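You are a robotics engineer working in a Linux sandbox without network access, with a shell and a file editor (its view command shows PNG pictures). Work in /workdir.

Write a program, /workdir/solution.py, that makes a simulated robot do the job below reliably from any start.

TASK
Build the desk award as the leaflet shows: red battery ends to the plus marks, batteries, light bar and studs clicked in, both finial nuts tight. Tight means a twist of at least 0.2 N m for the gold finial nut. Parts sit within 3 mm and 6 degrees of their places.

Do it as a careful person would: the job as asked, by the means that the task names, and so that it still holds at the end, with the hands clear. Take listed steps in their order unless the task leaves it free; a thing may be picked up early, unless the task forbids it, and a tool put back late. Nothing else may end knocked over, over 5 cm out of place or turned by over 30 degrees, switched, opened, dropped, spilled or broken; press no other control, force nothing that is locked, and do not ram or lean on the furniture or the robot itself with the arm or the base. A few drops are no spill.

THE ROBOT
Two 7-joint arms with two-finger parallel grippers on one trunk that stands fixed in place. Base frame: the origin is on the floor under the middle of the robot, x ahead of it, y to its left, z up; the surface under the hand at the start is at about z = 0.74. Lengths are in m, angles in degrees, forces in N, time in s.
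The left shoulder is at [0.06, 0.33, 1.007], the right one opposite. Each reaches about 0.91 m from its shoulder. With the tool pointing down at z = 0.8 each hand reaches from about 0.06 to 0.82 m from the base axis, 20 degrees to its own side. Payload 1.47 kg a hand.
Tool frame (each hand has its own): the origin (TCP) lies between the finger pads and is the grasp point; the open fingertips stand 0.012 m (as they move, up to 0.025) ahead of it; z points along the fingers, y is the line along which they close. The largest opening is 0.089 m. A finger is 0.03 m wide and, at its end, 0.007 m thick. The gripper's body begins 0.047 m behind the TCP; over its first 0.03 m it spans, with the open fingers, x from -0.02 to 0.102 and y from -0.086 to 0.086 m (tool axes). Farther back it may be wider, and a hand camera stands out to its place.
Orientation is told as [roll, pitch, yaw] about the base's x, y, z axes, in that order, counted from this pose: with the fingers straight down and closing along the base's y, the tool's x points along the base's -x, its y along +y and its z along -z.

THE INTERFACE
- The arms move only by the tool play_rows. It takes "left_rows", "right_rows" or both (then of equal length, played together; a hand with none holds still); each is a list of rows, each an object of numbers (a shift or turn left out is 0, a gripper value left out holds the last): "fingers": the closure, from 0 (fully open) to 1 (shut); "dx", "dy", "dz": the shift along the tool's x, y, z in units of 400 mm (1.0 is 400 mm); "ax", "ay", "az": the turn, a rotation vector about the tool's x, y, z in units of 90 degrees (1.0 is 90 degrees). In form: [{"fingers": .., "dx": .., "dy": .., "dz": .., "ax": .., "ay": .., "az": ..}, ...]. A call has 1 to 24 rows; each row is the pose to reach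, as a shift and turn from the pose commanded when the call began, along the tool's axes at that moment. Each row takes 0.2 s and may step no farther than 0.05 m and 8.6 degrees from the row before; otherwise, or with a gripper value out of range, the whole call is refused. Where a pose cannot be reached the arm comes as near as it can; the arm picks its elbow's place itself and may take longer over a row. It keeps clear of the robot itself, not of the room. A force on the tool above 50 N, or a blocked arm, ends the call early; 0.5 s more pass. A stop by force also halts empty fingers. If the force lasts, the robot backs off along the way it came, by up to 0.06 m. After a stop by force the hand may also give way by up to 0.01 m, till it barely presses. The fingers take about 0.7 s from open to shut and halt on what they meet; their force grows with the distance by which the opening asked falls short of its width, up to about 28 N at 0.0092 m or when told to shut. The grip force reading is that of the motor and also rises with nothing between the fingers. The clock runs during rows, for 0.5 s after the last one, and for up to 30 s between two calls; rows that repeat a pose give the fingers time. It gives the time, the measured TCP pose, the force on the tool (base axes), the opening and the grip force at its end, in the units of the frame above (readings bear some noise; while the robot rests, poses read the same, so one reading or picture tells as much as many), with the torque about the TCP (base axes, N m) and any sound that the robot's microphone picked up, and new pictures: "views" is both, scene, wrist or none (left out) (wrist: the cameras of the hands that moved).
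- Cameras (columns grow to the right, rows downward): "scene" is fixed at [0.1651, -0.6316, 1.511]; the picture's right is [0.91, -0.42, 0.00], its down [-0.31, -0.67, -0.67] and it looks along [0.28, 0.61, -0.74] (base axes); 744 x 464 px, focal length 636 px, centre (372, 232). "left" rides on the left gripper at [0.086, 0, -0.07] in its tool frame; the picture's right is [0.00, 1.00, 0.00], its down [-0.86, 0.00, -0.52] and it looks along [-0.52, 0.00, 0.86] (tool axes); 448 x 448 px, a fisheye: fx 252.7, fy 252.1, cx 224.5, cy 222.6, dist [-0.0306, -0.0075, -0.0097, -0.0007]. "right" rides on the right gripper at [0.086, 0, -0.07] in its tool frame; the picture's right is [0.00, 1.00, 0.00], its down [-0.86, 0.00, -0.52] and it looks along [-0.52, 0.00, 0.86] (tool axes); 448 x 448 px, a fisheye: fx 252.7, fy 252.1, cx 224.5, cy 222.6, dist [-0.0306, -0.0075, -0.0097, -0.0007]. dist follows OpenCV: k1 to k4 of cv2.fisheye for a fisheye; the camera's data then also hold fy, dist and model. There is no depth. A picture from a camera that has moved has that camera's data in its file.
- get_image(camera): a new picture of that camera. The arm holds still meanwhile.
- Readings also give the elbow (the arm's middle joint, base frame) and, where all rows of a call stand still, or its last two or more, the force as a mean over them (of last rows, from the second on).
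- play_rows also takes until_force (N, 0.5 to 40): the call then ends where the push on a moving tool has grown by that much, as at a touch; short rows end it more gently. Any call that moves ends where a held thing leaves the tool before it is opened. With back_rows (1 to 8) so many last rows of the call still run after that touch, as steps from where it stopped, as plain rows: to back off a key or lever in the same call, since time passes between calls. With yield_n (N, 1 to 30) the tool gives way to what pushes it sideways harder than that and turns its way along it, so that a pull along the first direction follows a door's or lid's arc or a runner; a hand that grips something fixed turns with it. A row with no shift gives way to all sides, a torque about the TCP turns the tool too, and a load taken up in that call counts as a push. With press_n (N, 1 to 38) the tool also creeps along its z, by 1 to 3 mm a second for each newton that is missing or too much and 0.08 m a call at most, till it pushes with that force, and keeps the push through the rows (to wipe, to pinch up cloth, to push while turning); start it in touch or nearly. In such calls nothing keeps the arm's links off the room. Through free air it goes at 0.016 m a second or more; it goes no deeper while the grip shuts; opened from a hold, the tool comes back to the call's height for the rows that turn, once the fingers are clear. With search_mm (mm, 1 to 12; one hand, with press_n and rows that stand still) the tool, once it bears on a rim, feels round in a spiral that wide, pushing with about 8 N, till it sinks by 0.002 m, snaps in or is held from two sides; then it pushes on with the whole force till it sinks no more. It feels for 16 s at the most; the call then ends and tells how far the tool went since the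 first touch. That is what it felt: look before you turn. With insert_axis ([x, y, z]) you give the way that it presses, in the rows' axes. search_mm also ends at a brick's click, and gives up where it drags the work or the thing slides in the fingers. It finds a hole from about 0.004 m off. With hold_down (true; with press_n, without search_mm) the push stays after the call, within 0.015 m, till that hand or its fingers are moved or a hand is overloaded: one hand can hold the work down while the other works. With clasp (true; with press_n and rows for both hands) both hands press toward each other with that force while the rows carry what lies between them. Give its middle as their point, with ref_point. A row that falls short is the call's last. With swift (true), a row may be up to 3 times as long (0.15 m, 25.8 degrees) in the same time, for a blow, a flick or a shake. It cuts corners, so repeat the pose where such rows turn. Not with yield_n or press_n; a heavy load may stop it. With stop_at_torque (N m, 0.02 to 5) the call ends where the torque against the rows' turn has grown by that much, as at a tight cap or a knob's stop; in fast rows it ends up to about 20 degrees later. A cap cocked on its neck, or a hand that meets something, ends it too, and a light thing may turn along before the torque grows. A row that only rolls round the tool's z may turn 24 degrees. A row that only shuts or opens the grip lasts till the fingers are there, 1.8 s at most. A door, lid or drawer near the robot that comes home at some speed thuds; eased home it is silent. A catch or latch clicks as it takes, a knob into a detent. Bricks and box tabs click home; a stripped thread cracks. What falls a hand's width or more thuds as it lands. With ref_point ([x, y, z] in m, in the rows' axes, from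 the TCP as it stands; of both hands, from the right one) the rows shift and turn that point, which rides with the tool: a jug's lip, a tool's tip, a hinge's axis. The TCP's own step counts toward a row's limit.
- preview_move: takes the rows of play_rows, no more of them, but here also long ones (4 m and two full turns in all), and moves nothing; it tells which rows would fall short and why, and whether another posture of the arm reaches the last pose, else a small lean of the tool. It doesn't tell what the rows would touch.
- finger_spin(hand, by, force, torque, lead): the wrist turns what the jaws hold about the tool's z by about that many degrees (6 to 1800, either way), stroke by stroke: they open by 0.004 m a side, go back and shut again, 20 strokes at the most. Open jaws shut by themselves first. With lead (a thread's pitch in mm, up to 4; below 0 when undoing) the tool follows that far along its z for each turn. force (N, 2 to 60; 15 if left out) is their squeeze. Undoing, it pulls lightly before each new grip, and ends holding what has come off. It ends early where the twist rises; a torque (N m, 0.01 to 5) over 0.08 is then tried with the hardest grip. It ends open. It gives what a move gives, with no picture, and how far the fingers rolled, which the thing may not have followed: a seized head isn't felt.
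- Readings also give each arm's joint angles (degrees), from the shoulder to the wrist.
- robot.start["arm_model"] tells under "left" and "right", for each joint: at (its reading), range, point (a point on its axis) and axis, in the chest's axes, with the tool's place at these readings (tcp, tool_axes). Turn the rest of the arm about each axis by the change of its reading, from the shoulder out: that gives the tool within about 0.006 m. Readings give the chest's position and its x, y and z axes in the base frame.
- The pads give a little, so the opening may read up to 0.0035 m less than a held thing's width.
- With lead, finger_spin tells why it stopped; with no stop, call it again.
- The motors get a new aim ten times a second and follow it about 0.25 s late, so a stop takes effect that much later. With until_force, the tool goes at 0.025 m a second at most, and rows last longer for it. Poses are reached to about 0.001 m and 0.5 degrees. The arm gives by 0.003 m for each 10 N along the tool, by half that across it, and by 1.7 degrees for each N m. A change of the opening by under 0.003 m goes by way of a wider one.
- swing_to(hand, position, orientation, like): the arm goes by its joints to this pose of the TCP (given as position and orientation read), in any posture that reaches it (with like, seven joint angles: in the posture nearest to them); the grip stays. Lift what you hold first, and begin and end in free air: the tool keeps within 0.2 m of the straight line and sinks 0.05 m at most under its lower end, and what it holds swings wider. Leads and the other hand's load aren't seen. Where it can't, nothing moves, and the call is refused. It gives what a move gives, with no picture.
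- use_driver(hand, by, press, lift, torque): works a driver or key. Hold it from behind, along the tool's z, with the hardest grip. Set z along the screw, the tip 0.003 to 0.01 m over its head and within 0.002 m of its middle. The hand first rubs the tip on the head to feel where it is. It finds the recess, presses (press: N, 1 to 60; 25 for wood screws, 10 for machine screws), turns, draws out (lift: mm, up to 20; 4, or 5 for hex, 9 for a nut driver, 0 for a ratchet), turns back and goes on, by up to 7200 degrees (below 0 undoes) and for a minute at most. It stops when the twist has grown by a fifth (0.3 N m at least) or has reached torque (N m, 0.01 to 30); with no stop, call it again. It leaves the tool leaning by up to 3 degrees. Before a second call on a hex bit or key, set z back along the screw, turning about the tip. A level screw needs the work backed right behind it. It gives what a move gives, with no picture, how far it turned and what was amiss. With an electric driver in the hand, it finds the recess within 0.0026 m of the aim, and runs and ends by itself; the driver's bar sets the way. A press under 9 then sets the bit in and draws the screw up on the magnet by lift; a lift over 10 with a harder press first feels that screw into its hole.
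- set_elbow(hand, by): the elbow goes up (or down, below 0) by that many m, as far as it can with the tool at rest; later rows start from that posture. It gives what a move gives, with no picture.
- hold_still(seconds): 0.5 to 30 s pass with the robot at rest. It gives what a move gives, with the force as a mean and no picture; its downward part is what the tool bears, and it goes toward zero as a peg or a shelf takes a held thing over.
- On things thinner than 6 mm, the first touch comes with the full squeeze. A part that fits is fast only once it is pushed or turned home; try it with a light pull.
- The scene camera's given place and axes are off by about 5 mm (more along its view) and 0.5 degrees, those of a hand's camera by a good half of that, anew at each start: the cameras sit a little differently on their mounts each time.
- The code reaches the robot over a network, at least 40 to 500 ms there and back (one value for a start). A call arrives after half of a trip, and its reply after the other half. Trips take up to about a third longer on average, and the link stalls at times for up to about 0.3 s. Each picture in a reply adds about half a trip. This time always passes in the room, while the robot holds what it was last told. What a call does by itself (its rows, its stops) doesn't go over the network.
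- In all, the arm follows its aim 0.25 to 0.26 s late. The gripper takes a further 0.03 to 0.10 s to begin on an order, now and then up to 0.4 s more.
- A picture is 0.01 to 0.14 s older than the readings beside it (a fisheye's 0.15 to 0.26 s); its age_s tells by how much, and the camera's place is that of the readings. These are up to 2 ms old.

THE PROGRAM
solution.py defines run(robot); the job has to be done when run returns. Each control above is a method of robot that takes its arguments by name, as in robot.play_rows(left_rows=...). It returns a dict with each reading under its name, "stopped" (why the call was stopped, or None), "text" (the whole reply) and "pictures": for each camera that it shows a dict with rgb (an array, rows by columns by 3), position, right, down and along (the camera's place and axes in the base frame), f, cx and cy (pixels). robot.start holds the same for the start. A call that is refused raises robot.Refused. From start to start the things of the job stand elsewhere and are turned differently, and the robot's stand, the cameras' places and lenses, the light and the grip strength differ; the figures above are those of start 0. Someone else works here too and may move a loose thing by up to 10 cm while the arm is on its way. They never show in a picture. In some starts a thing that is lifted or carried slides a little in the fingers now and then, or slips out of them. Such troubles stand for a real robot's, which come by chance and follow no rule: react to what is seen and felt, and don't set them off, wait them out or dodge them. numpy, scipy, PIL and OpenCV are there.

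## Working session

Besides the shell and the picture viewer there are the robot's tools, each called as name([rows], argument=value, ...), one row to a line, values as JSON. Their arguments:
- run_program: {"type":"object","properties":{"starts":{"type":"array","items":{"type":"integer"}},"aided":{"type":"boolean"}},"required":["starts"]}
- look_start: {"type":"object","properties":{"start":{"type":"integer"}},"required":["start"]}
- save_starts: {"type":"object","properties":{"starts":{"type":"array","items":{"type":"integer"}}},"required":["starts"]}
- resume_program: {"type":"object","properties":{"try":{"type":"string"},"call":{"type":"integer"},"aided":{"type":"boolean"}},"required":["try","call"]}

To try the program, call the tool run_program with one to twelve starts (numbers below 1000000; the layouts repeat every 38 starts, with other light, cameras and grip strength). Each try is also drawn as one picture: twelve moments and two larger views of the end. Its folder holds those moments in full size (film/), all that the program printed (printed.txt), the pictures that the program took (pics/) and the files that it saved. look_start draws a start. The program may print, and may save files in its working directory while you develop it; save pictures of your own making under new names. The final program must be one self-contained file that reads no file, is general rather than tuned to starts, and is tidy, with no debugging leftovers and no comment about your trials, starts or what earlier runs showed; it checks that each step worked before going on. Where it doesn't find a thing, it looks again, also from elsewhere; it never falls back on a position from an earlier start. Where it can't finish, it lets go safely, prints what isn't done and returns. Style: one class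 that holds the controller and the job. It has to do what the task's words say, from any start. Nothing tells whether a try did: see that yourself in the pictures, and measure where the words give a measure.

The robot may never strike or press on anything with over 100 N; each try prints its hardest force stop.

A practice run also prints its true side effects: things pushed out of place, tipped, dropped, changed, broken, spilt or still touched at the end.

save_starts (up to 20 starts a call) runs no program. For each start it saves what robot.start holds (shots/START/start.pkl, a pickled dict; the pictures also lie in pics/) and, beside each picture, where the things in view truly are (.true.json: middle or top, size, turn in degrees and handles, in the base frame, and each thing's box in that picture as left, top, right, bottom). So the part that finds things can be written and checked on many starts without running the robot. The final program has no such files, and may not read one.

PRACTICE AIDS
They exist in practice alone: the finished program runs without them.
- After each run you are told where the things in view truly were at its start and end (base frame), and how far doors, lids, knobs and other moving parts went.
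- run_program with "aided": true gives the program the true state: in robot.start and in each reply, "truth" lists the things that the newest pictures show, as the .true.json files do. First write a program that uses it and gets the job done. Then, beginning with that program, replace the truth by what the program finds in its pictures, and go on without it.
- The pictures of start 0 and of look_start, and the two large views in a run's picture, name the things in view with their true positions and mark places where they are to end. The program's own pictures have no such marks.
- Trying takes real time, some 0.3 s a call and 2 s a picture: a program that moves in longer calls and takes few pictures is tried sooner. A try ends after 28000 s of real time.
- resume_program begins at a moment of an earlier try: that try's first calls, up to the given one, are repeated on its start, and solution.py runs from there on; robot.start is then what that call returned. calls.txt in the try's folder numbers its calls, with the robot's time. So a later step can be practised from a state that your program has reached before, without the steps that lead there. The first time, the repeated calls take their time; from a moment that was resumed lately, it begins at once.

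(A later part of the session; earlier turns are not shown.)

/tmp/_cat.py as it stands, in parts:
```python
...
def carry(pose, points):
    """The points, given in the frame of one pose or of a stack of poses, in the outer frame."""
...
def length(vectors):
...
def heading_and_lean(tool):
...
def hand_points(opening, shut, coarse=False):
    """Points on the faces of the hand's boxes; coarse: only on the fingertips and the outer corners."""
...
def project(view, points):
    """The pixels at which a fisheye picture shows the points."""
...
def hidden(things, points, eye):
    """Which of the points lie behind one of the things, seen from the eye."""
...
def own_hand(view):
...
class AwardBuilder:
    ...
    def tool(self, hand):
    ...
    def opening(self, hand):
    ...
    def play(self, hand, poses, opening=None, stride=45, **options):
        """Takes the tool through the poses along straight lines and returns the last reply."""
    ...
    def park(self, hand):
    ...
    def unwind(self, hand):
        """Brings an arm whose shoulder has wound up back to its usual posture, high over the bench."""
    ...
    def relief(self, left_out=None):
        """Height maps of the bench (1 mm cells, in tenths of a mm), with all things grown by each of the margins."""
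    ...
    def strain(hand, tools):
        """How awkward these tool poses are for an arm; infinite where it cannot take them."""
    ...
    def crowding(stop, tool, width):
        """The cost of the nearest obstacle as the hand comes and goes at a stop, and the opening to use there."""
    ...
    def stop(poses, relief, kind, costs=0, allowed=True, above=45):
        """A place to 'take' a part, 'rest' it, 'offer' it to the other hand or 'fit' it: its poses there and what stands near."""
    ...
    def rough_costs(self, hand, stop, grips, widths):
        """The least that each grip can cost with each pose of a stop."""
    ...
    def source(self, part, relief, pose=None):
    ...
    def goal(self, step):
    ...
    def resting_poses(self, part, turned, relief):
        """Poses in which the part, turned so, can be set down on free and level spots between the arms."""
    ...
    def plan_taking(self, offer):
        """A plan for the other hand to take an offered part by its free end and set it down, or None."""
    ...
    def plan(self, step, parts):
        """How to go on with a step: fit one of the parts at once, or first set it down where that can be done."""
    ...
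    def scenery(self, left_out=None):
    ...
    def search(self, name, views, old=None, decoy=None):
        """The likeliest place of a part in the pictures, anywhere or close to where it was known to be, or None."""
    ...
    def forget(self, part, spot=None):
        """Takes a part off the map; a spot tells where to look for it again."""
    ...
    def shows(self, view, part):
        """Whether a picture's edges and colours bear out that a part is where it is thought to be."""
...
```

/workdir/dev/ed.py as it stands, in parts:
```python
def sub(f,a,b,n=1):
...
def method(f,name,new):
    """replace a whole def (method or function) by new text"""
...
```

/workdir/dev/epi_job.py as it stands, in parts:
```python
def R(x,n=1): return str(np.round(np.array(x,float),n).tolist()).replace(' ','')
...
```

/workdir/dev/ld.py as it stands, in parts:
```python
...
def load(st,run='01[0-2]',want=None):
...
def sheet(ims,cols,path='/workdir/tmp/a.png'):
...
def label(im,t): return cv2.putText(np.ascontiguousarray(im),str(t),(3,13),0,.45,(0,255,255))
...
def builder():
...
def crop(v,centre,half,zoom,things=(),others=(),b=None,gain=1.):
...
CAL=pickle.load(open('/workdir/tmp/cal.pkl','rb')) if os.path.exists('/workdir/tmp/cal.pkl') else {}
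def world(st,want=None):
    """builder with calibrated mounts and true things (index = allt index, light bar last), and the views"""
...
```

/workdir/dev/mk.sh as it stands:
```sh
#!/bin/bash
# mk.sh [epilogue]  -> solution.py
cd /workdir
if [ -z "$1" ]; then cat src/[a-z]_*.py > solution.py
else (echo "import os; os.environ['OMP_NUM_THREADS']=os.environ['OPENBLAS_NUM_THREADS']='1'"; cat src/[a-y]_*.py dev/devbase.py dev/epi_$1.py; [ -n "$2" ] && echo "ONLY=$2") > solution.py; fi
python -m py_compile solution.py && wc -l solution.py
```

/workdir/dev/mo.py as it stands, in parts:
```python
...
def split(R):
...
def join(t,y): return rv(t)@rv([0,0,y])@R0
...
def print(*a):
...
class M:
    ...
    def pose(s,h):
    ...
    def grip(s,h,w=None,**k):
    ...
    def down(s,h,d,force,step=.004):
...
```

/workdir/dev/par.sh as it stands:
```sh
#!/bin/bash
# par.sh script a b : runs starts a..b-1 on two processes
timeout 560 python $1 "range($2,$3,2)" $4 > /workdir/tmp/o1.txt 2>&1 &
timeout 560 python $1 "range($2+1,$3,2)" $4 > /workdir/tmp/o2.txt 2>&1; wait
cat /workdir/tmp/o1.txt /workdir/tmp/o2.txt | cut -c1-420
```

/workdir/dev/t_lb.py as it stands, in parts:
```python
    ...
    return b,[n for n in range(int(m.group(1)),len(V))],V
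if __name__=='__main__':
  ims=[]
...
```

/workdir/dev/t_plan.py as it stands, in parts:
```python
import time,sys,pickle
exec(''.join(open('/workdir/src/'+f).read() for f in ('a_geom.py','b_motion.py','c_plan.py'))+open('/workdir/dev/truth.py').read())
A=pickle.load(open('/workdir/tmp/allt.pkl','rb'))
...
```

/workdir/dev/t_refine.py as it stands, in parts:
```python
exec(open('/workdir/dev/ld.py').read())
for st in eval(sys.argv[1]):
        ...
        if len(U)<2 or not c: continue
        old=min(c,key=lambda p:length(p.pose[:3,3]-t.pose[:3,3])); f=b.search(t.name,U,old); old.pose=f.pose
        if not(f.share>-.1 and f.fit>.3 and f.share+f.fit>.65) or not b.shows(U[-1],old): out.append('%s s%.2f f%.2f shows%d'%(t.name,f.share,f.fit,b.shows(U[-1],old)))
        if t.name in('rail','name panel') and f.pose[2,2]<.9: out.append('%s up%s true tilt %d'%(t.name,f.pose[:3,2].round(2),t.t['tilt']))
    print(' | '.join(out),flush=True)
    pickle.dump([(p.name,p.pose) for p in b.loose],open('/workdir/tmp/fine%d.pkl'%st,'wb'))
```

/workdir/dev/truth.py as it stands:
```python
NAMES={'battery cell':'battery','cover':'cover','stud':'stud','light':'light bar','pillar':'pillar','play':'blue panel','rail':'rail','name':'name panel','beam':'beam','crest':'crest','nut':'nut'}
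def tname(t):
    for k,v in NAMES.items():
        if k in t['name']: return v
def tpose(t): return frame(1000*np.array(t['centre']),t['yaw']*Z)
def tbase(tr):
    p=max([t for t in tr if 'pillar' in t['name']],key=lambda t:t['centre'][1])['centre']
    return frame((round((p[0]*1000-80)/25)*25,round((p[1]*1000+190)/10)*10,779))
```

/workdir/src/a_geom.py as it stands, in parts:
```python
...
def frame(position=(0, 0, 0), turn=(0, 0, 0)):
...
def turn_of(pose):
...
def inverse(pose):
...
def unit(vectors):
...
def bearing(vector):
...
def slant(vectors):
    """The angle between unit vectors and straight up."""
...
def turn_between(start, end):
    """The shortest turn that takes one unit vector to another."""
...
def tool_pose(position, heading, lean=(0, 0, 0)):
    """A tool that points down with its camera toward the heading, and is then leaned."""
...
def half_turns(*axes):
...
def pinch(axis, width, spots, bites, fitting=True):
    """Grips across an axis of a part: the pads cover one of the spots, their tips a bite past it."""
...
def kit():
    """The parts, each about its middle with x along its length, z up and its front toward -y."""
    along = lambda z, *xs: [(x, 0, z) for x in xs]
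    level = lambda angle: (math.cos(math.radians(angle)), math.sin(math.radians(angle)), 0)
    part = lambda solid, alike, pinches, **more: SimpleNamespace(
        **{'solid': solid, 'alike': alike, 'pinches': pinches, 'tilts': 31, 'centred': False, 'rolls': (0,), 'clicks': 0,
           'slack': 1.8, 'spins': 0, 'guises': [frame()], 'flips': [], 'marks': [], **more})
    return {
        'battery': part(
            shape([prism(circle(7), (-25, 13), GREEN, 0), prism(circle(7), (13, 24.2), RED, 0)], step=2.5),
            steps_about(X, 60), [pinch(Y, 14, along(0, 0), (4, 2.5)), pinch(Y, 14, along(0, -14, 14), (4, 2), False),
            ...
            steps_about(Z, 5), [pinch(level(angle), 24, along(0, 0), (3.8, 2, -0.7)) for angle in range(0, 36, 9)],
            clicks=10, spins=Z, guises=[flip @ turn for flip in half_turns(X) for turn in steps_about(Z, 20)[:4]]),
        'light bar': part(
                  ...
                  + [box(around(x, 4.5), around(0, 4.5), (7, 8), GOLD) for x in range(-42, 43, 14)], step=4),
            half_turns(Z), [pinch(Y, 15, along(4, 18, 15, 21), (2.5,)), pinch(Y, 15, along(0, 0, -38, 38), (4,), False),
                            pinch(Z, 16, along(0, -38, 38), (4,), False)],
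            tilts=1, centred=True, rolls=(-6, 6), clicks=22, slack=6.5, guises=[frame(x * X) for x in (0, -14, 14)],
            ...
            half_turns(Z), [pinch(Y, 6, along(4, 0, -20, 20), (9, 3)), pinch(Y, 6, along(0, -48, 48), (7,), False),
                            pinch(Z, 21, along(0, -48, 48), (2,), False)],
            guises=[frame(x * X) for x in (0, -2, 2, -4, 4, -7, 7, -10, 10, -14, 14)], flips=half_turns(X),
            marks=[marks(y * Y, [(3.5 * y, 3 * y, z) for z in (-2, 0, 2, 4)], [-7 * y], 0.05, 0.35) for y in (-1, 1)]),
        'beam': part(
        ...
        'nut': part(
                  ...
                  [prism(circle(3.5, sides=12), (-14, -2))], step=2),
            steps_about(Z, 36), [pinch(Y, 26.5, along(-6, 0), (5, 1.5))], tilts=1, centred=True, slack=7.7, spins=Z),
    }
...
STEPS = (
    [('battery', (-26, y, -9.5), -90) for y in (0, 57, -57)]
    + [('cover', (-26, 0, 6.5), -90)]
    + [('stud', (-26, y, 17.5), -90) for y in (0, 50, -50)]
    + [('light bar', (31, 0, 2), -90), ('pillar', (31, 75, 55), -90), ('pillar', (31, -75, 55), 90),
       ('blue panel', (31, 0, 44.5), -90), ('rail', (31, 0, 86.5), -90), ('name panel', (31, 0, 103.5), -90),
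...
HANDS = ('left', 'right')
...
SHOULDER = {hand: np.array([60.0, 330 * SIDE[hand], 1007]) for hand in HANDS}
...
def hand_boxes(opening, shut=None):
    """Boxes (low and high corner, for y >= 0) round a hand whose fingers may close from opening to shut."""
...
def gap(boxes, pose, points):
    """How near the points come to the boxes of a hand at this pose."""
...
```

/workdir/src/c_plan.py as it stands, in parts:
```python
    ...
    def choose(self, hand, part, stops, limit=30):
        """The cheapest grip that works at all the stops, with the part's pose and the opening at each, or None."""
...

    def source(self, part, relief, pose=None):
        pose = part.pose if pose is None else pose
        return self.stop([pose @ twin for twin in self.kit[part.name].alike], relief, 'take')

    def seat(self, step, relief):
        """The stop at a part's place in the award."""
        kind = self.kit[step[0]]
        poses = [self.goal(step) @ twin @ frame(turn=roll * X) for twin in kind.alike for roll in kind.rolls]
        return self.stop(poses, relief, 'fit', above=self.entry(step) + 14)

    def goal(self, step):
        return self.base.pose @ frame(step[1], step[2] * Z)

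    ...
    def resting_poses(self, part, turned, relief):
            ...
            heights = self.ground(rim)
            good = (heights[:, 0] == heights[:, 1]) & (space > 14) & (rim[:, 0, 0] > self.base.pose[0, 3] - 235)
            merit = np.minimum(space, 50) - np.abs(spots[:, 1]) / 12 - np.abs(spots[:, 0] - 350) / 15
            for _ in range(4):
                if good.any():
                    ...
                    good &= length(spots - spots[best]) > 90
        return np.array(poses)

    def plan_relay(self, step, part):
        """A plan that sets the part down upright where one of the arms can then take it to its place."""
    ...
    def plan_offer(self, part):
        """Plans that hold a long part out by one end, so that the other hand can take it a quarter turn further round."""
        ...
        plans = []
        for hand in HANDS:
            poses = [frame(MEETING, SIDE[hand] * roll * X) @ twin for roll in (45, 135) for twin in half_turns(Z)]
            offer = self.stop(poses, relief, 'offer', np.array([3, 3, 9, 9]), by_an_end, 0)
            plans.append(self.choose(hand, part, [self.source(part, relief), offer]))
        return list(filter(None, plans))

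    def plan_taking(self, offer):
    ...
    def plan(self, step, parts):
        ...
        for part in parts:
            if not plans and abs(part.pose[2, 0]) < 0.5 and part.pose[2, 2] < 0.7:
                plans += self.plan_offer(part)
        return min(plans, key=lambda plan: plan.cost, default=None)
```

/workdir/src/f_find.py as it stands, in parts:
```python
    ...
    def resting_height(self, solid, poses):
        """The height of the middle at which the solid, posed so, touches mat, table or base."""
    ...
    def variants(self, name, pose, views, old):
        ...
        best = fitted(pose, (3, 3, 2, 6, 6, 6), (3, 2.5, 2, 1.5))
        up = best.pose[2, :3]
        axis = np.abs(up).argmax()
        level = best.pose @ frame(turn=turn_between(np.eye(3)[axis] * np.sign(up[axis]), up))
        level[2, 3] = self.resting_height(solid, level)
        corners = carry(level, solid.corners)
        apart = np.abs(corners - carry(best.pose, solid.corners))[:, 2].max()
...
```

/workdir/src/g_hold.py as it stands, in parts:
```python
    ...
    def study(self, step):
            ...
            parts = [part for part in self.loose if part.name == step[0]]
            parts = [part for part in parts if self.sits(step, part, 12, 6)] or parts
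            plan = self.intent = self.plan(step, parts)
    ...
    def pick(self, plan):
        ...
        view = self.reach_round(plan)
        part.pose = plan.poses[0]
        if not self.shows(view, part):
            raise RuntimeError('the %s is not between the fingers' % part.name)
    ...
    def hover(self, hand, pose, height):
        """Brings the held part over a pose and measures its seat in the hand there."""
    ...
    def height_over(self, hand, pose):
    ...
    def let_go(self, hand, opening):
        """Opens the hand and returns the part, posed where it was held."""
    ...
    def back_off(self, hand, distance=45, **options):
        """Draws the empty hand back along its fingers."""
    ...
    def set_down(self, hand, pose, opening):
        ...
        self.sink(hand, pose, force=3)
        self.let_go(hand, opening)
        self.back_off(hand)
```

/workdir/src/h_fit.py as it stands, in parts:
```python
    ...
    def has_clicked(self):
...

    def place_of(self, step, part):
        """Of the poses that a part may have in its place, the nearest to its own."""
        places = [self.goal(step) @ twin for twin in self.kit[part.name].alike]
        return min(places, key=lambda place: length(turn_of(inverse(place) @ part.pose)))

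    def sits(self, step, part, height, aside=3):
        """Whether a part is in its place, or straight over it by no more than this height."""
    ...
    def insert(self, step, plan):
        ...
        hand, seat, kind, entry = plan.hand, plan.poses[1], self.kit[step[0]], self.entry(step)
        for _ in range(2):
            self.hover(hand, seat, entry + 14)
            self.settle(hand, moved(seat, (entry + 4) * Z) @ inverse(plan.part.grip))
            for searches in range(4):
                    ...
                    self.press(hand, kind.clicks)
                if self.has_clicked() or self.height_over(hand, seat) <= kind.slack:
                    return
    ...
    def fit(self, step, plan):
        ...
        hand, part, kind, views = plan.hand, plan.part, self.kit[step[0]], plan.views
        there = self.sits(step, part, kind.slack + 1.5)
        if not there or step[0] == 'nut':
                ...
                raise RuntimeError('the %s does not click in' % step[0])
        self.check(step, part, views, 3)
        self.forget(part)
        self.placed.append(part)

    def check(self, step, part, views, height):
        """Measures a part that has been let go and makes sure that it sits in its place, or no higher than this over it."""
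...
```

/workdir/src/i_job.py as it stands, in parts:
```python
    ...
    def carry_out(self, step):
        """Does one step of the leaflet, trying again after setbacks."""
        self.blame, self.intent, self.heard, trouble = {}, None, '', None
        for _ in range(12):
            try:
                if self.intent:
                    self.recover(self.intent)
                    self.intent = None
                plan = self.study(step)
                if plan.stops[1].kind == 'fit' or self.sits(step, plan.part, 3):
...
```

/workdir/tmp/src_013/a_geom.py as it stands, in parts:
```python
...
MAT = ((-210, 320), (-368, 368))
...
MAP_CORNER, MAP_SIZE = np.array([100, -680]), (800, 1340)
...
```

View /workdir/tmp/a.png

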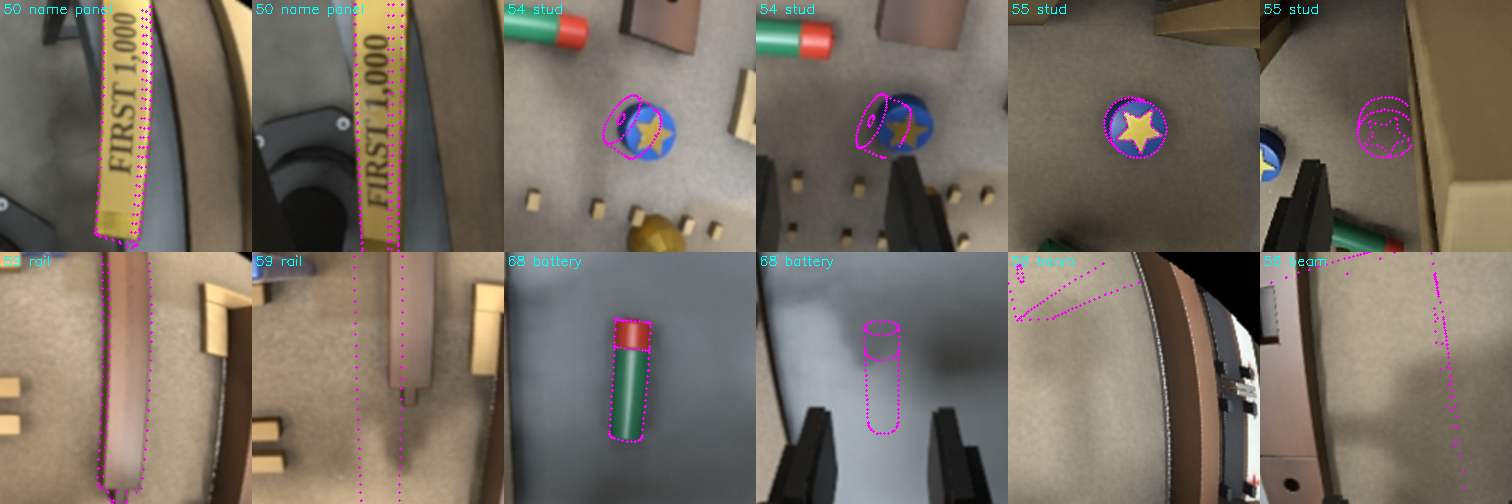

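```bash
cd /workdir; python - <<'E'
exec(open('dev/ed.py').read())
sub('a_geom.py',"""guises=[frame(x * X) for x in (0, -2, 2, -4, 4, -7, 7, -10, 10, -14, 14)], flips=half_turns(X),""",
"""guises=[frame(x * X) for x in (0, -2, 2, -4, 4, -7, 7, -10, 10, -14, 14)]
            + [frame(turn=roll * X) for roll in (-30, -15, 15, 30)], flips=half_turns(X),""")
s=open('dev/t_refine.py').read().replace("f=b.search(t.name,U,old); old.pose=f.pose\n","f=b.search(t.name,U,old); keep=old.pose; old.pose=f.pose\n").replace("b.shows(U[-1],old)))\n","b.shows(U[-1],old))); old.pose=keep\n")
open('dev/t_refine.py','w').write(s)
E
timeout 300 python dev/t_refine.py "(50,54,55,56,59,61,68)"
cat > dev/t_plan2.py <<'E'
exec(open('/workdir/dev/ld.py').read())
def setup(st):
    b=builder(); b.base.pose=CAL[st][0].copy(); b.blame={}
    b.loose=[SimpleNamespace(name=n,solid=b.kit[n].solid,pose=p) for n,p in pickle.load(open('/workdir/tmp/fine%d.pkl'%st,'rb'))]; return b
def lean(p): return [int(slant(-(q@p.grip)[:3,2])) for q in p.poses]
def simulate(st,until=None):
    b=setup(st); out=['%d L%d'%(st,st%38)]; t0=time.time()
    for k,step in enumerate(STEPS):
        if k==until: return b
        parts=[p for p in b.loose if p.name==step[0]]
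        for _ in range(3):
            p=b.plan(step,parts)
            if not p: out.append('NONE %d %s %s'%(k,step[0],[(q.pose[:3,3].round().astype(int).tolist(),int(slant(q.pose[:3,2]))) for q in parts])); part=parts[0]; break
            part=p.part; kind=p.stops[1].kind
            if kind!='fit' or p.cost>11: out.append('%s %s %s %.0f%s'%(kind,step[0],p.hand[0],p.cost,lean(p)))
            if kind=='fit': break
            if kind=='offer':
                b.forget(part); p=b.plan_taking(p); b.loose.append(part); out.append('take %s'%(p and '%.0f%s'%(p.cost,lean(p))))
                if not p: break
            part.pose=p.poses[1]
        b.forget(part); part.pose=b.goal(step); b.placed.append(part)
    if until is None: print(' | '.join(out).replace(', ',','),'%.0fs'%(time.time()-t0),flush=True)
if __name__=='__main__':
    for st in eval(sys.argv[1]): simulate(st)
E
dev/par.sh dev/t_plan2.py 38 76 | sort -n
```

```text
50 | [] | name panel up[-0.96  0.21 -0.21] true tilt 106
54 | [] | stud s0.24 f0.18 shows0
55 | [] | stud s0.07 f0.49 shows0
56 | [] | beam s-0.07 f0.05 shows0
59 | [] | rail s0.08 f0.47 shows0
61 | [] | cover s-0.22 f0.07 shows0 | rail up[-0.99 -0.11 -0.  ] true tilt 90
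68 | [] | battery s-0.02 f0.41 shows0
38 L0 | rest battery l 8[0,0] | rest battery r 7[3,14] 7s
39 L1 | rest battery r 12[12,0] 5s
40 L2 2s
41 L3 | rest battery r 7[12,0] 4s
42 L4 3s
43 L5 | offer light bar l 6[0,45] | take 3[45,0] | rest nut r 5[0,0] 4s
44 L6 | rest battery r 14[14,14] 7s
45 L7 | rest battery r 8[0,0] | offer light bar r 6[0,45] | take 3[45,0] 6s
46 L8 | rest nut r 8[14,14] 5s
47 L9 3s
48 L10 | rest battery r 10[32,14] | offer light bar r 6[0,45] | take 3[45,0] | rest nut r 7[18,14] 5s
49 L11 | rest battery r 12[26,14] | NONE 7 light bar [([551,-211,757],0)] 5s
50 L12 | rest battery r 8[0,0] | rest battery r 6[15,14] | NONE 12 name panel [([245,355,747],102)] 6s
51 L13 3s
52 L14 4s
53 L15 | rest battery l 13[15,14] 4s
54 L16 | rest battery r 5[0,0] | rest nut r 9[14,14] 4s
55 L17 | rest battery r 5[6,0] | rest rail l 5[0,0] 4s
56 L18 2s
57 L19 | rest battery r 6[7,7] | NONE 6 stud [([354,-48,752],83)] | rest nut r 4[0,0] 4s
58 L20 | rest battery r 7[17,0] 4s
59 L21 3s
60 L22 | rest battery r 6[0,0] | rest battery r 13[10,7] | NONE 7 light bar [([301,187,748],0)] 6s
61 L23 | NONE 7 light bar [([254,-113,748],0)] | offer rail l 6[0,45] | take 3[45,0] 3s
62 L24 | rest name panel l 15[45,45] 2s
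63 L25 | rest nut r 8[15,14] 4s
64 L26 2s
65 L27 3s
66 L28 | NONE 6 stud [([255,-156,752],82)] | offer light bar l 6[0,45] | take 3[45,0] 2s
67 L29 3s
68 L30 | NONE 6 stud [([511,-400,753],83)] | rest nut r 7[15,14] 3s
69 L31 3s
70 L32 | rest battery r 5[7,7] | rest battery r 10[7,7] | rest nut r 4[0,0] 6s
71 L33 | rest battery r 8[27,14] 6s
72 L34 | rest name panel l 8[7,7] 4s
73 L35 3s
74 L36 3s
75 L37 | rest battery r 6[0,0] | rest stud r 14[11,45] | rest nut l 6[14,14] | rest nut r 8[13,29] 6s
```

```bash
cd /workdir; cat > dev/t_case2.py <<'E'
exec(open('/workdir/dev/ld.py').read())
ims=[]
for st,name,c in eval(sys.argv[1]):
    b,V=world(st); b.loose=[SimpleNamespace(name=n,solid=b.kit[n].solid,pose=p) for n,p in pickle.load(open('/workdir/tmp/fine%d.pkl'%st,'rb'))]
    p=min([p for p in b.loose if p.name==name],key=lambda p:length(p.pose[:3,3]-c)); c=p.pose[:3,3]
    print(st,name,(c-b.base.pose[:3,3]).round(),'x',p.pose[:3,0].round(2),'up',p.pose[:3,2].round(2),'base',b.base.pose[:3,3].round())
    U=[v for v in V if length(project(v,c)-v.centre)<130 and not hidden([own_hand(v)],c[None],v.pose[:3,3])[0]]; U.sort(key=lambda v:length(v.pose[:3,3]-c))
    for v in (U[0],U[min(3,len(U)-1)]): ims.append(label(crop(v,c,94,2,[p],b.scenery()),'%d %s'%(st,name)))
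sheet(ims,4)
E
timeout 400 python dev/t_case2.py "[(49,'light bar',0),(60,'light bar',0),(61,'light bar',0),(57,'stud',(354,-48,752)),(66,'stud',(255,-156,752)),(68,'stud',(511,-400,753)),(50,'name panel',0),(62,'name panel',0)]"
```

```text
49 light bar [  27. -141.  -22.] x [ 1.   -0.07 -0.  ] up [ 0. -0.  1.] base [524. -70. 779.]
60 light bar [-224.  206.  -31.] x [-0. -1. -0.] up [-0. -0.  1.] base [525. -19. 779.]
61 light bar [-221.  -42.  -31.] x [-0.02 -1.   -0.  ] up [ 0. -0.  1.] base [475. -70. 779.]
57 stud [-221. -177.  -27.] x [0.16 0.58 0.8 ] up [-0.99  0.12  0.12] base [575. 129. 779.]
66 stud [-220. -237.  -27.] x [-0.13  0.59 -0.8 ] up [-0.99 -0.04  0.12] base [475.  81. 779.]
68 stud [  87. -380.  -26.] x [-0.28  0.08  0.96] up [ 0.12 -0.99  0.12] base [424. -20. 779.]
50 name panel [-230.  276.  -32.] x [0.19 0.98 0.07] up [-0.96  0.21 -0.21] base [475.  79. 779.]
62 name panel [ 94.  20. -20.] x [-0.11 -0.99  0.  ] up [-0.  0.  1.] base [575. -19. 779.]
```

View /workdir/tmp/a.png

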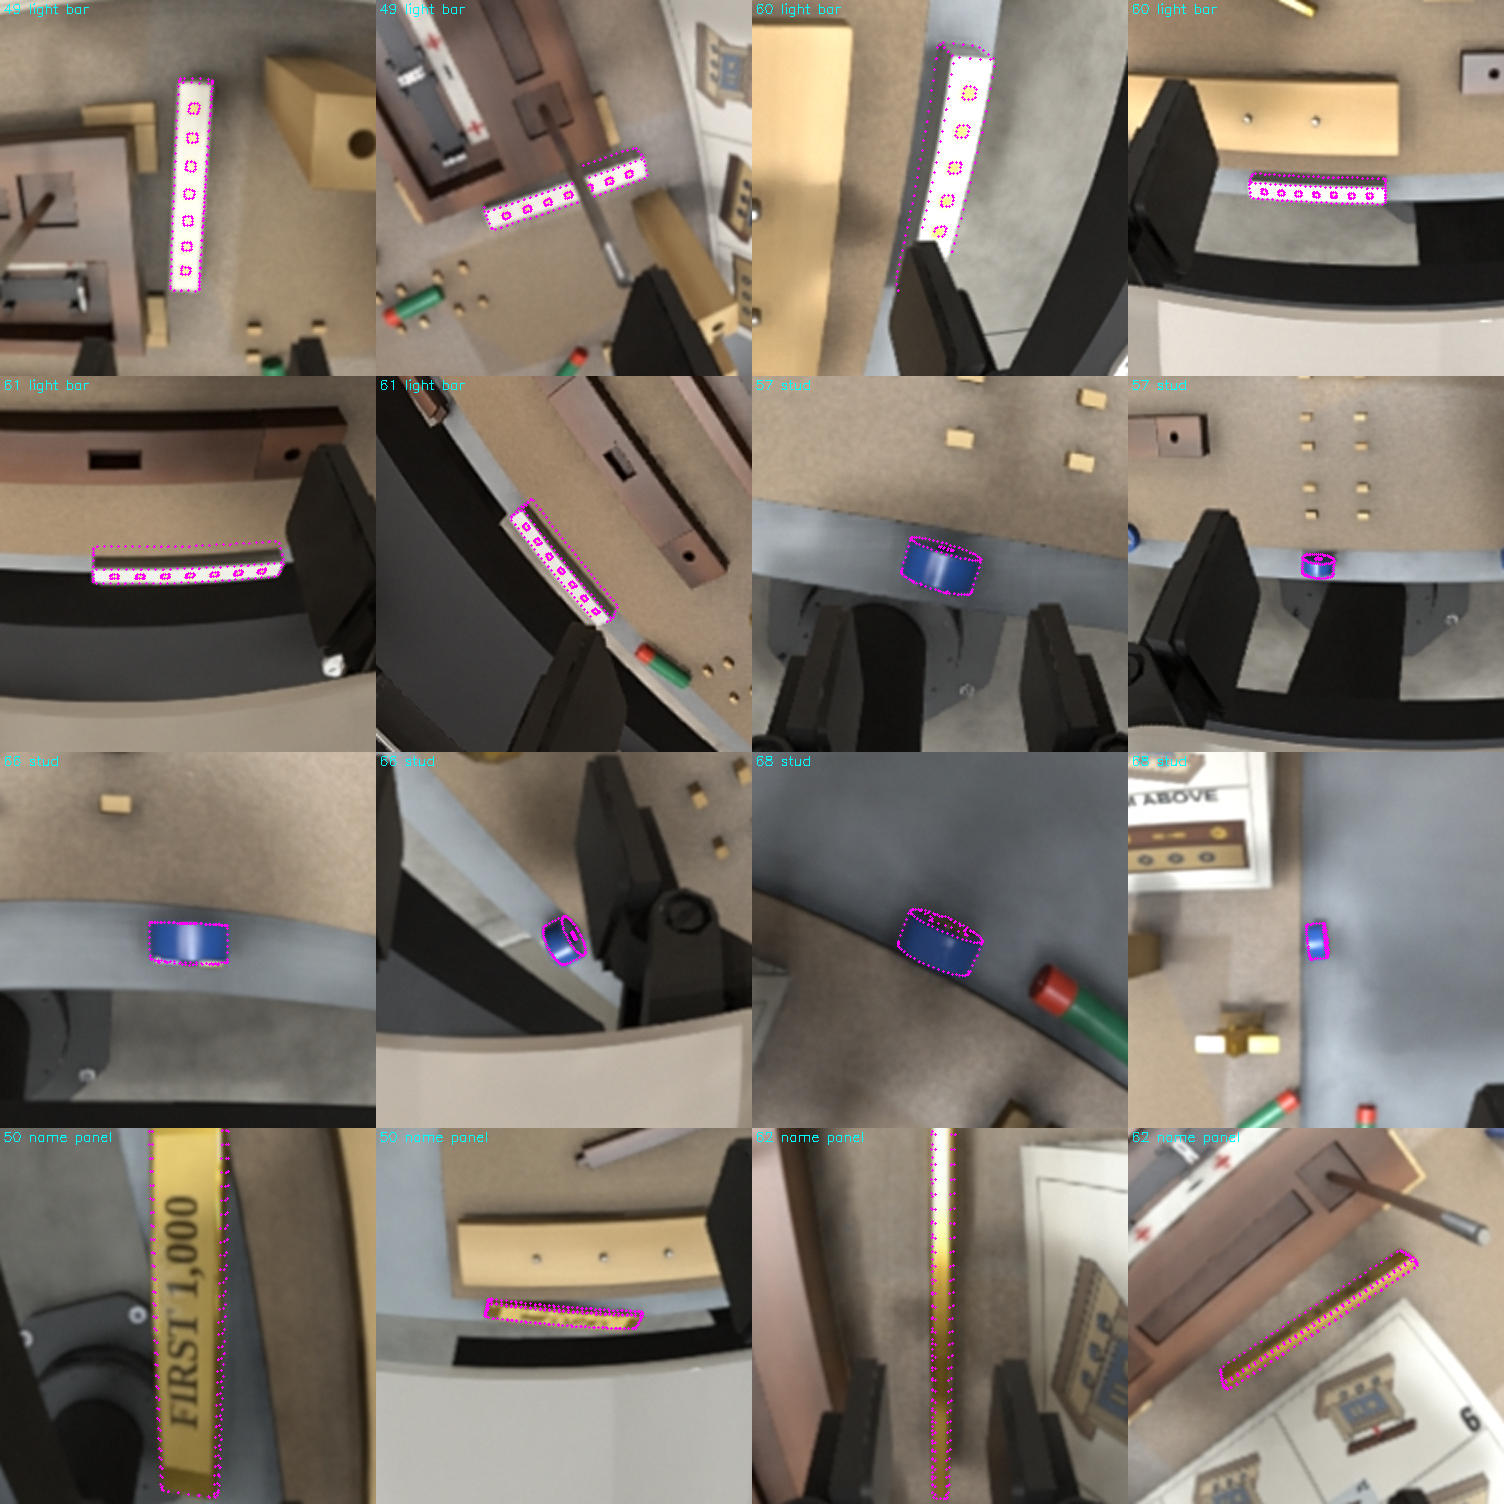

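```bash
cd /workdir; python - <<'E'
exec(open('dev/ed.py').read())
sub('a_geom.py',"[pinch(Y, 15, along(4, 18, 15, 21), (2.5,)), pinch(Y, 15, along(0, 0, -38, 38), (4,), False),","[pinch(Y, 15, along(4, 18, 15, 21), (2.5, 1.5)), pinch(Y, 15, along(2, 0, -38, 38), (6, 2, -0.5), False),")
sub('a_geom.py',"pinch(Z, 16, along(0, -38, 38), (4,), False)]","pinch(Z, 16, along(0, -38, 38), (4, 1, -2), False)]")
sub('a_geom.py',"pinch(Z, 21, along(0, -48, 48), (2,), False)]","pinch(Z, 21, along(0, -48, 48, -36, 36), (2, 0.8), False)]")
E
cat > dev/t_dbg.py <<'E'
exec(open('/workdir/dev/t_plan2.py').read().split("if __name__")[0])
for st,k in eval(sys.argv[1]):
    b=simulate(st,k); step=STEPS[k]; part=[p for p in b.loose if p.name==step[0]][0]; relief=b.relief(part); G=b.grips[part.name]
    src=b.source(part,relief); rest=b.stop(b.resting_poses(part,frame(),relief),relief,'rest')
    for h in HANDS:
        c0=b.rough_costs(h,src,G.poses,G.widths).min(1); c1=b.rough_costs(h,rest,G.poses,G.widths).min(1)
        ang=lambda m:sorted(set(np.round(slant(-G.poses[m,:3,2])).astype(int).tolist()))
        both=np.isfinite(c0+c1); print(st,h,'src',ang(np.isfinite(c0)),'rest',ang(np.isfinite(c1)),'both',both.sum(),(c0+c1+G.costs).min().round(1))
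        for g in np.argsort(c0+c1+G.costs)[:min(3,both.sum())]:
            cs=b.rough_costs(h,src,G.poses[g:g+1],G.widths[g:g+1])[0]; cr=b.rough_costs(h,rest,G.poses[g:g+1],G.widths[g:g+1])[0]
            print('   ',G.poses[g,:3,3].round(),c0[g].round(1),c1[g].round(1),b.crowding(src,src.poses[cs.argmin()]@G.poses[g],G.widths[g]),b.crowding(rest,rest.poses[cr.argmin()]@G.poses[g],G.widths[g]),round(gap(hand_boxes(G.widths[g]+2),G.poses[g],part.solid.cloud),1))
E
timeout 300 python dev/t_plan2.py "(49,50,60,61)"; timeout 200 python dev/t_dbg.py "[(57,6),(66,6),(68,6)]"
```

```text
49 L11 | rest battery r 12[26,14] | NONE 7 light bar [([551,-211,757],0)] 3s
50 L12 | rest battery r 8[0,0] | rest battery r 6[15,14] | offer name panel l 18[12,45] | take 3[45,0] | offer name panel l 7[0,45] | take 3[45,0] 5s
60 L22 | rest battery r 6[0,0] | rest battery r 13[10,7] 4s
61 L23 | offer rail l 6[0,45] | take 3[45,0] 2s
57 left src [30, 45, 60, 75, 90, 105, 120, 135] rest [0, 8, 15, 30, 45, 60] both 0 inf
57 right src [30, 45, 60, 75, 90, 105, 120] rest [0, 8, 15, 30, 45, 60] both 0 inf
66 left src [60, 75, 90, 105, 120, 135] rest [0, 8, 15, 30, 45, 60] both 0 inf
66 right src [45, 60, 75, 90, 105, 120] rest [0, 8, 15, 30, 45, 60] both 0 inf
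68 left src [] rest [0, 8, 15, 30, 45, 60] both 0 inf
68 right src [30, 45, 60, 75, 90, 105, 120] rest [0, 8, 15, 30, 45, 60] both 0 inf
```

```bash
cd /workdir; cat > dev/t_dbg2.py <<'E'
exec(open('/workdir/dev/t_plan2.py').read().split("if __name__")[0])
st,k=49,7
b=simulate(st,k); step=STEPS[k]; part=[p for p in b.loose if p.name==step[0]][0]; relief=b.relief(part); G=b.grips[part.name]
print([(p.name,(p.pose[:3,3]-b.base.pose[:3,3]).round().tolist()) for p in b.loose if length(p.pose[:3,3]-part.pose[:3,3])<160])
src=b.source(part,relief); R=[]
for h in HANDS:
  for s,pose in enumerate(src.poses):
    T=pose@G.poses; ok=np.flatnonzero(np.isfinite(b.strain(h,T))&(slant(-T[:,:3,2])<50)&(G.widths==15))
    for g in ok:
        P=hand_points(22,15); W=carry(T[g],P)
        x=np.clip((W[:,0]-MAP_CORNER[0]+.5).astype(int),0,799); y=np.clip((W[:,1]-MAP_CORNER[1]+.5).astype(int),0,1339)
        d=W[:,2]-.1*relief[0,x,y]; R.append(((d<0).sum(),h,(T[g,:3,3]-part.pose[:3,3]).round(),heading_and_lean(T[g])[1].round(),round(heading_and_lean(T[g])[0]),P[d<0].mean(0).round() if (d<0).any() else 0,(W[d<0].mean(0)-b.base.pose[:3,3]).round()))
R.sort(key=lambda r:r[0])
for r in R[:8]: print(*r)
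E
timeout 200 python dev/t_dbg2.py 2>&1 | grep -v Warn | tail -12
```

```text
[('pillar', [80.0, -191.0, 30.0]), ('nut', [-124.0, -135.0, -16.0]), ('light bar', [27.0, -141.0, -22.0]), ('pillar', [80.0, -260.0, 30.0])]
3 left [ 9. -1. 28.] [ -3. -45.   0.] -4 [-17. -28.   4.] [  29. -114.   -8.]
3 left [ 7. -1. 28.] [ -3. -45.   0.] -4 [-17. -28.   4.] [  27. -114.   -9.]
3 left [ 6. -0. 28.] [ -3. -45.   0.] -4 [-17. -28.   4.] [  26. -114.   -8.]
3 right [ 9. -1. 28.] [ -3. -45.   0.] -4 [-17. -28.   4.] [  29. -114.   -8.]
3 right [ 7. -1. 28.] [ -3. -45.   0.] -4 [-17. -28.   4.] [  27. -114.   -9.]
3 right [ 6. -0. 28.] [ -3. -45.   0.] -4 [-17. -28.   4.] [  26. -114.   -8.]
4 left [12. -1. 28.] [ -3. -45.   0.] 176 [ 8. 37. -7.] [  31. -104.    6.]
4 left [10. -1. 28.] [ -3. -45.   0.] -4 [ -8. -37.  -7.] [  29. -104.    5.]
```

```bash
cd /workdir; python - <<'E'
exec(open('dev/ed.py').read())
method('c_plan.py','source','''
    def source(self, part, relief, pose=None):
        """The stop where a part lies; where room is short, a long part may be gripped a little askew."""
        pose, alike = part.pose if pose is None else pose, self.kit[part.name].alike
        rolls = (0, -8, 8) if len(alike) < 3 else (0,)
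        poses = [pose @ twin @ frame(turn=roll * X) for twin in alike for roll in rolls]
        return self.stop(poses, relief, 'take', np.tile(np.abs(rolls) / 2, len(alike)))

    def twin_nearest(self, part, pose, target):
        """Of the poses in which a part looks as it does in this one, the nearest to the target."""
        return min((pose @ twin for twin in self.kit[part.name].alike), key=lambda twin: length(turn_of(inverse(twin) @ target)))
''')
method('h_fit.py','place_of','''
    def place_of(self, step, part):
        return self.twin_nearest(part, self.goal(step), part.pose)
''')
sub('g_hold.py',"        part.pose = plan.poses[0]\n","        part.pose = self.twin_nearest(part, part.pose, plan.poses[0])\n")
sub('a_geom.py',"'flips': [], 'marks': [], **more","'flips': [], 'marks': [],\n           'rights_itself': 0, **more")
sub('a_geom.py',"clicks=10, spins=Z, guises","clicks=10, spins=Z, rights_itself=35,\n            guises")
sub('a_geom.py',"slack=7.7, spins=Z)","slack=7.7, spins=Z,\n            rights_itself=20)")
method('c_plan.py','plan_relay','''
    def rest(self, part, relief, turns, costs):
        """The stop for setting a part down turned in one of these ways, each at its cost."""
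        poses = [self.resting_poses(part, turn, relief) for turn in turns]
        return self.stop(np.vstack(poses), relief, 'rest', np.repeat(costs, list(map(len, poses))).astype(float))

    def plan_relay(self, step, part):
        """Plans that set the part down, to stand upright where one of the arms can then take it to its place."""
        relief, slack = self.relief(part), self.kit[part.name].rights_itself
        source, seat, plans = self.source(part, relief), self.seat(step, relief), []
        tilts = [0] + [slack] * bool(slack and slant(part.pose[:3, 2]) > 45)
        rest = self.rest(part, relief, [frame(turn=tilt * unit(X + 0.23 * Y)) for tilt in tilts], np.array(tilts) / 10)
        for second in HANDS:
            if not self.choose(second, part, [seat]):
                continue
            handy = [tool_pose(spot + 80 * Z, bearing(spot - SHOULDER[second])) for spot in rest.poses[:, :3, 3]]
            for first in HANDS:
                stop = self.stop(rest.poses, relief, 'rest', rest.costs + self.strain(second, np.array(handy).reshape(-1, 4, 4)))
                for _ in range(4):
                    plan = self.choose(first, part, [source, stop])
                    onward = plan and self.choose(second, part, [self.source(part, relief, self.settled(part, plan.poses[1])), seat])
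                    if onward:
                        plan.cost += onward.cost + 3
                        plans.append(plan)
                    if not plan or onward and onward.cost < 6:
                        break
                    stop = self.stop(stop.poses, relief, 'rest', np.where(np.arange(len(handy)) == plan.which[1], np.inf, stop.costs))
        return plans

    def settled(self, part, pose):
        """The pose after the part has dropped level on to the side that is nearly down."""
        axis = np.abs(pose[2, :3]).argmax()
        level = pose @ frame(turn=turn_between(np.eye(3)[axis] * np.sign(pose[2, axis]), pose[2, :3]))
        level[2, 3] = self.resting_height(part.solid, level)
        return level

    def plan_turn(self, part):
        """Plans that lay a part which is upside down on its side, from where it can be set upright."""
        relief = self.relief(part)
        rest = self.rest(part, relief, [frame(turn=90 * axis) for axis in (X, Y, -X, -Y)], [0] * 4)
        return list(filter(None, [self.choose(hand, part, [self.source(part, relief), rest]) for hand in HANDS]))
''')
sub('c_plan.py',"        return np.array(poses)\n","        return np.array(poses).reshape(-1, 4, 4)\n")
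sub('c_plan.py','''            if not plans and abs(part.pose[2, 0]) < 0.5 and part.pose[2, 2] < 0.7:
                plans += self.plan_offer(part)
''','''            if not plans and abs(part.pose[2, 0]) < 0.5 and part.pose[2, 2] < 0.7:
                plans += self.plan_offer(part)
            if not plans and part.pose[2, 2] < -0.3:
                plans += self.plan_turn(part)
''')
sub('f_find.py','''        up = best.pose[2, :3]
        axis = np.abs(up).argmax()
        level = best.pose @ frame(turn=turn_between(np.eye(3)[axis] * np.sign(up[axis]), up))
        level[2, 3] = self.resting_height(solid, level)
''','''        level = self.settled(best, best.pose)
''')
sub('g_hold.py','''        self.let_go(hand, opening)
        self.back_off(hand)
''','''        part = self.let_go(hand, opening)
        if self.kit[part.name].rights_itself:
            part.pose = self.settled(part, part.pose)
        self.back_off(hand)
''')
sub('dev/t_plan2.py',"            part.pose=p.poses[1]\n","            part.pose=b.settled(part,p.poses[1])\n")
E
timeout 500 python dev/t_plan2.py "(49,50,57,66,68,75)"
```

```text
49 L11 | rest battery r 12[26,14] | rest light bar r 14[11,7] 4s
50 L12 | rest battery r 8[0,0] | rest battery r 6[15,14] | offer name panel l 17[5,45] | take 3[45,0] 4s
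57 L19 | rest battery r 6[7,7] | rest stud l 12[23,25] | rest nut r 4[0,0] 4s
66 L28 | rest stud r 19[18,56] | offer light bar l 6[0,45] | take 3[45,0] 3s
68 L30 | rest stud r 14[13,41] | rest nut r 7[15,14] 4s
75 L37 | rest battery r 6[0,0] | rest stud r 14[11,45] | rest nut l 6[14,14] | rest nut r 8[13,29] 4s
```

```bash
cd /workdir; python - <<'E'
exec(open('dev/ed.py').read())
sub('c_plan.py','''            good = (heights[:, 0] == heights[:, 1]) & (space > 14) & (rim[:, 0, 0] > self.base.pose[0, 3] - 235)
            merit = np.minimum(space, 50) - np.abs(spots[:, 1]) / 12 - np.abs(spots[:, 0] - 350) / 15
''','''            inward = rim[:, 0, 0] - self.base.pose[0, 3] - MAT[0][0]
            good = (heights[:, 0] == heights[:, 1]) & (space > 14) & (inward > 0)
            merit = np.minimum(space, 50) + np.minimum(inward, 60) / 4 - np.abs(spots[:, 1]) / 12 - np.abs(spots[:, 0] - 350) / 15
''')
sub('h_fit.py','def sits(self, step, part, height, aside=3):','def sits(self, step, part, height, aside=4.5):')
sub('h_fit.py','''        for _ in range(2):
            self.hover(hand, seat, entry + 14)
''','''        taken = plan.part.grip
        for _ in range(2):
            self.hover(hand, seat, entry + 14)
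            doubt = max(0, (plan.part.grip - taken)[2, 3])
''')
sub('h_fit.py','''                if self.has_clicked() or self.height_over(hand, seat) <= kind.slack:''','''                if self.has_clicked() or self.height_over(hand, seat) + (0 if searches else doubt) <= kind.slack:''')
sub('h_fit.py','there = self.sits(step, part, kind.slack + 1.5)','there = self.sits(step, part, kind.slack + (1.5 if kind.clicks else 0.4))')
sub('h_fit.py','self.check(step, part, views, 3)','self.check(step, part, views, 3 if kind.clicks else 2.2)')
sub('g_hold.py','parts = [part for part in parts if self.sits(step, part, 12, 6)] or parts','parts = [part for part in parts if self.sits(step, part, 12, 8)] or parts')
method('i_job.py','recover','''
    def recover(self):
        """After a setback: puts back what is still in hand, notes what is lost, and gets the hand clear."""
        plan = self.intent
        if not plan:
            return
        hand, load = plan.hand, self.held[plan.hand]
        similar = np.einsum('gij,ij->g', self.grips[plan.part.name].poses[:, :3, :3], plan.grip[:3, :3]) > 2.8
        self.blame[hand, plan.part.name] = self.blame.get((hand, plan.part.name), 0) + 0.5 + similar
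        if load:
            self.play(hand, [self.tool(hand)] * 4, opening=0)
        if load and self.opening(hand) > load.width - 4.5:
            self.set_down(hand, plan.poses[0], plan.openings[0])
        else:
            self.held[hand] = None
            self.spots += [self.tool(hand)[:3, 3]] if load else []
            self.play(hand, [self.tool(hand)] * 4, max(plan.openings[1], self.opening(hand)))
            self.back_off(hand)
            self.unwind(hand)
        self.intent = None
''')
sub('i_job.py','''                if self.intent:
                    self.recover(self.intent)
                    self.intent = None
''','''                self.recover()
''')
sub('i_job.py',"        self.blame, self.intent, self.heard, trouble = {}, None, '', None\n","        self.blame, self.heard, trouble = {}, '', None\n")
sub('h_fit.py',"        self.placed.append(part)\n","        self.placed.append(part)\n        self.intent = None\n")
sub('i_job.py','''        for hand in HANDS:
            try:
                self.park(hand)
            except (RuntimeError, self.robot.Refused) as trouble:
                print('The %s hand is not back at rest: %s' % (hand, trouble))
''','''        for tidy_up in [self.recover] + [functools.partial(self.park, hand) for hand in HANDS]:
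            try:
                tidy_up()
            except (RuntimeError, self.robot.Refused) as trouble:
                print('The hands are not both free and at rest: %s' % trouble)
''')
E
dev/mk.sh job
```

```text
1751 solution.py
```

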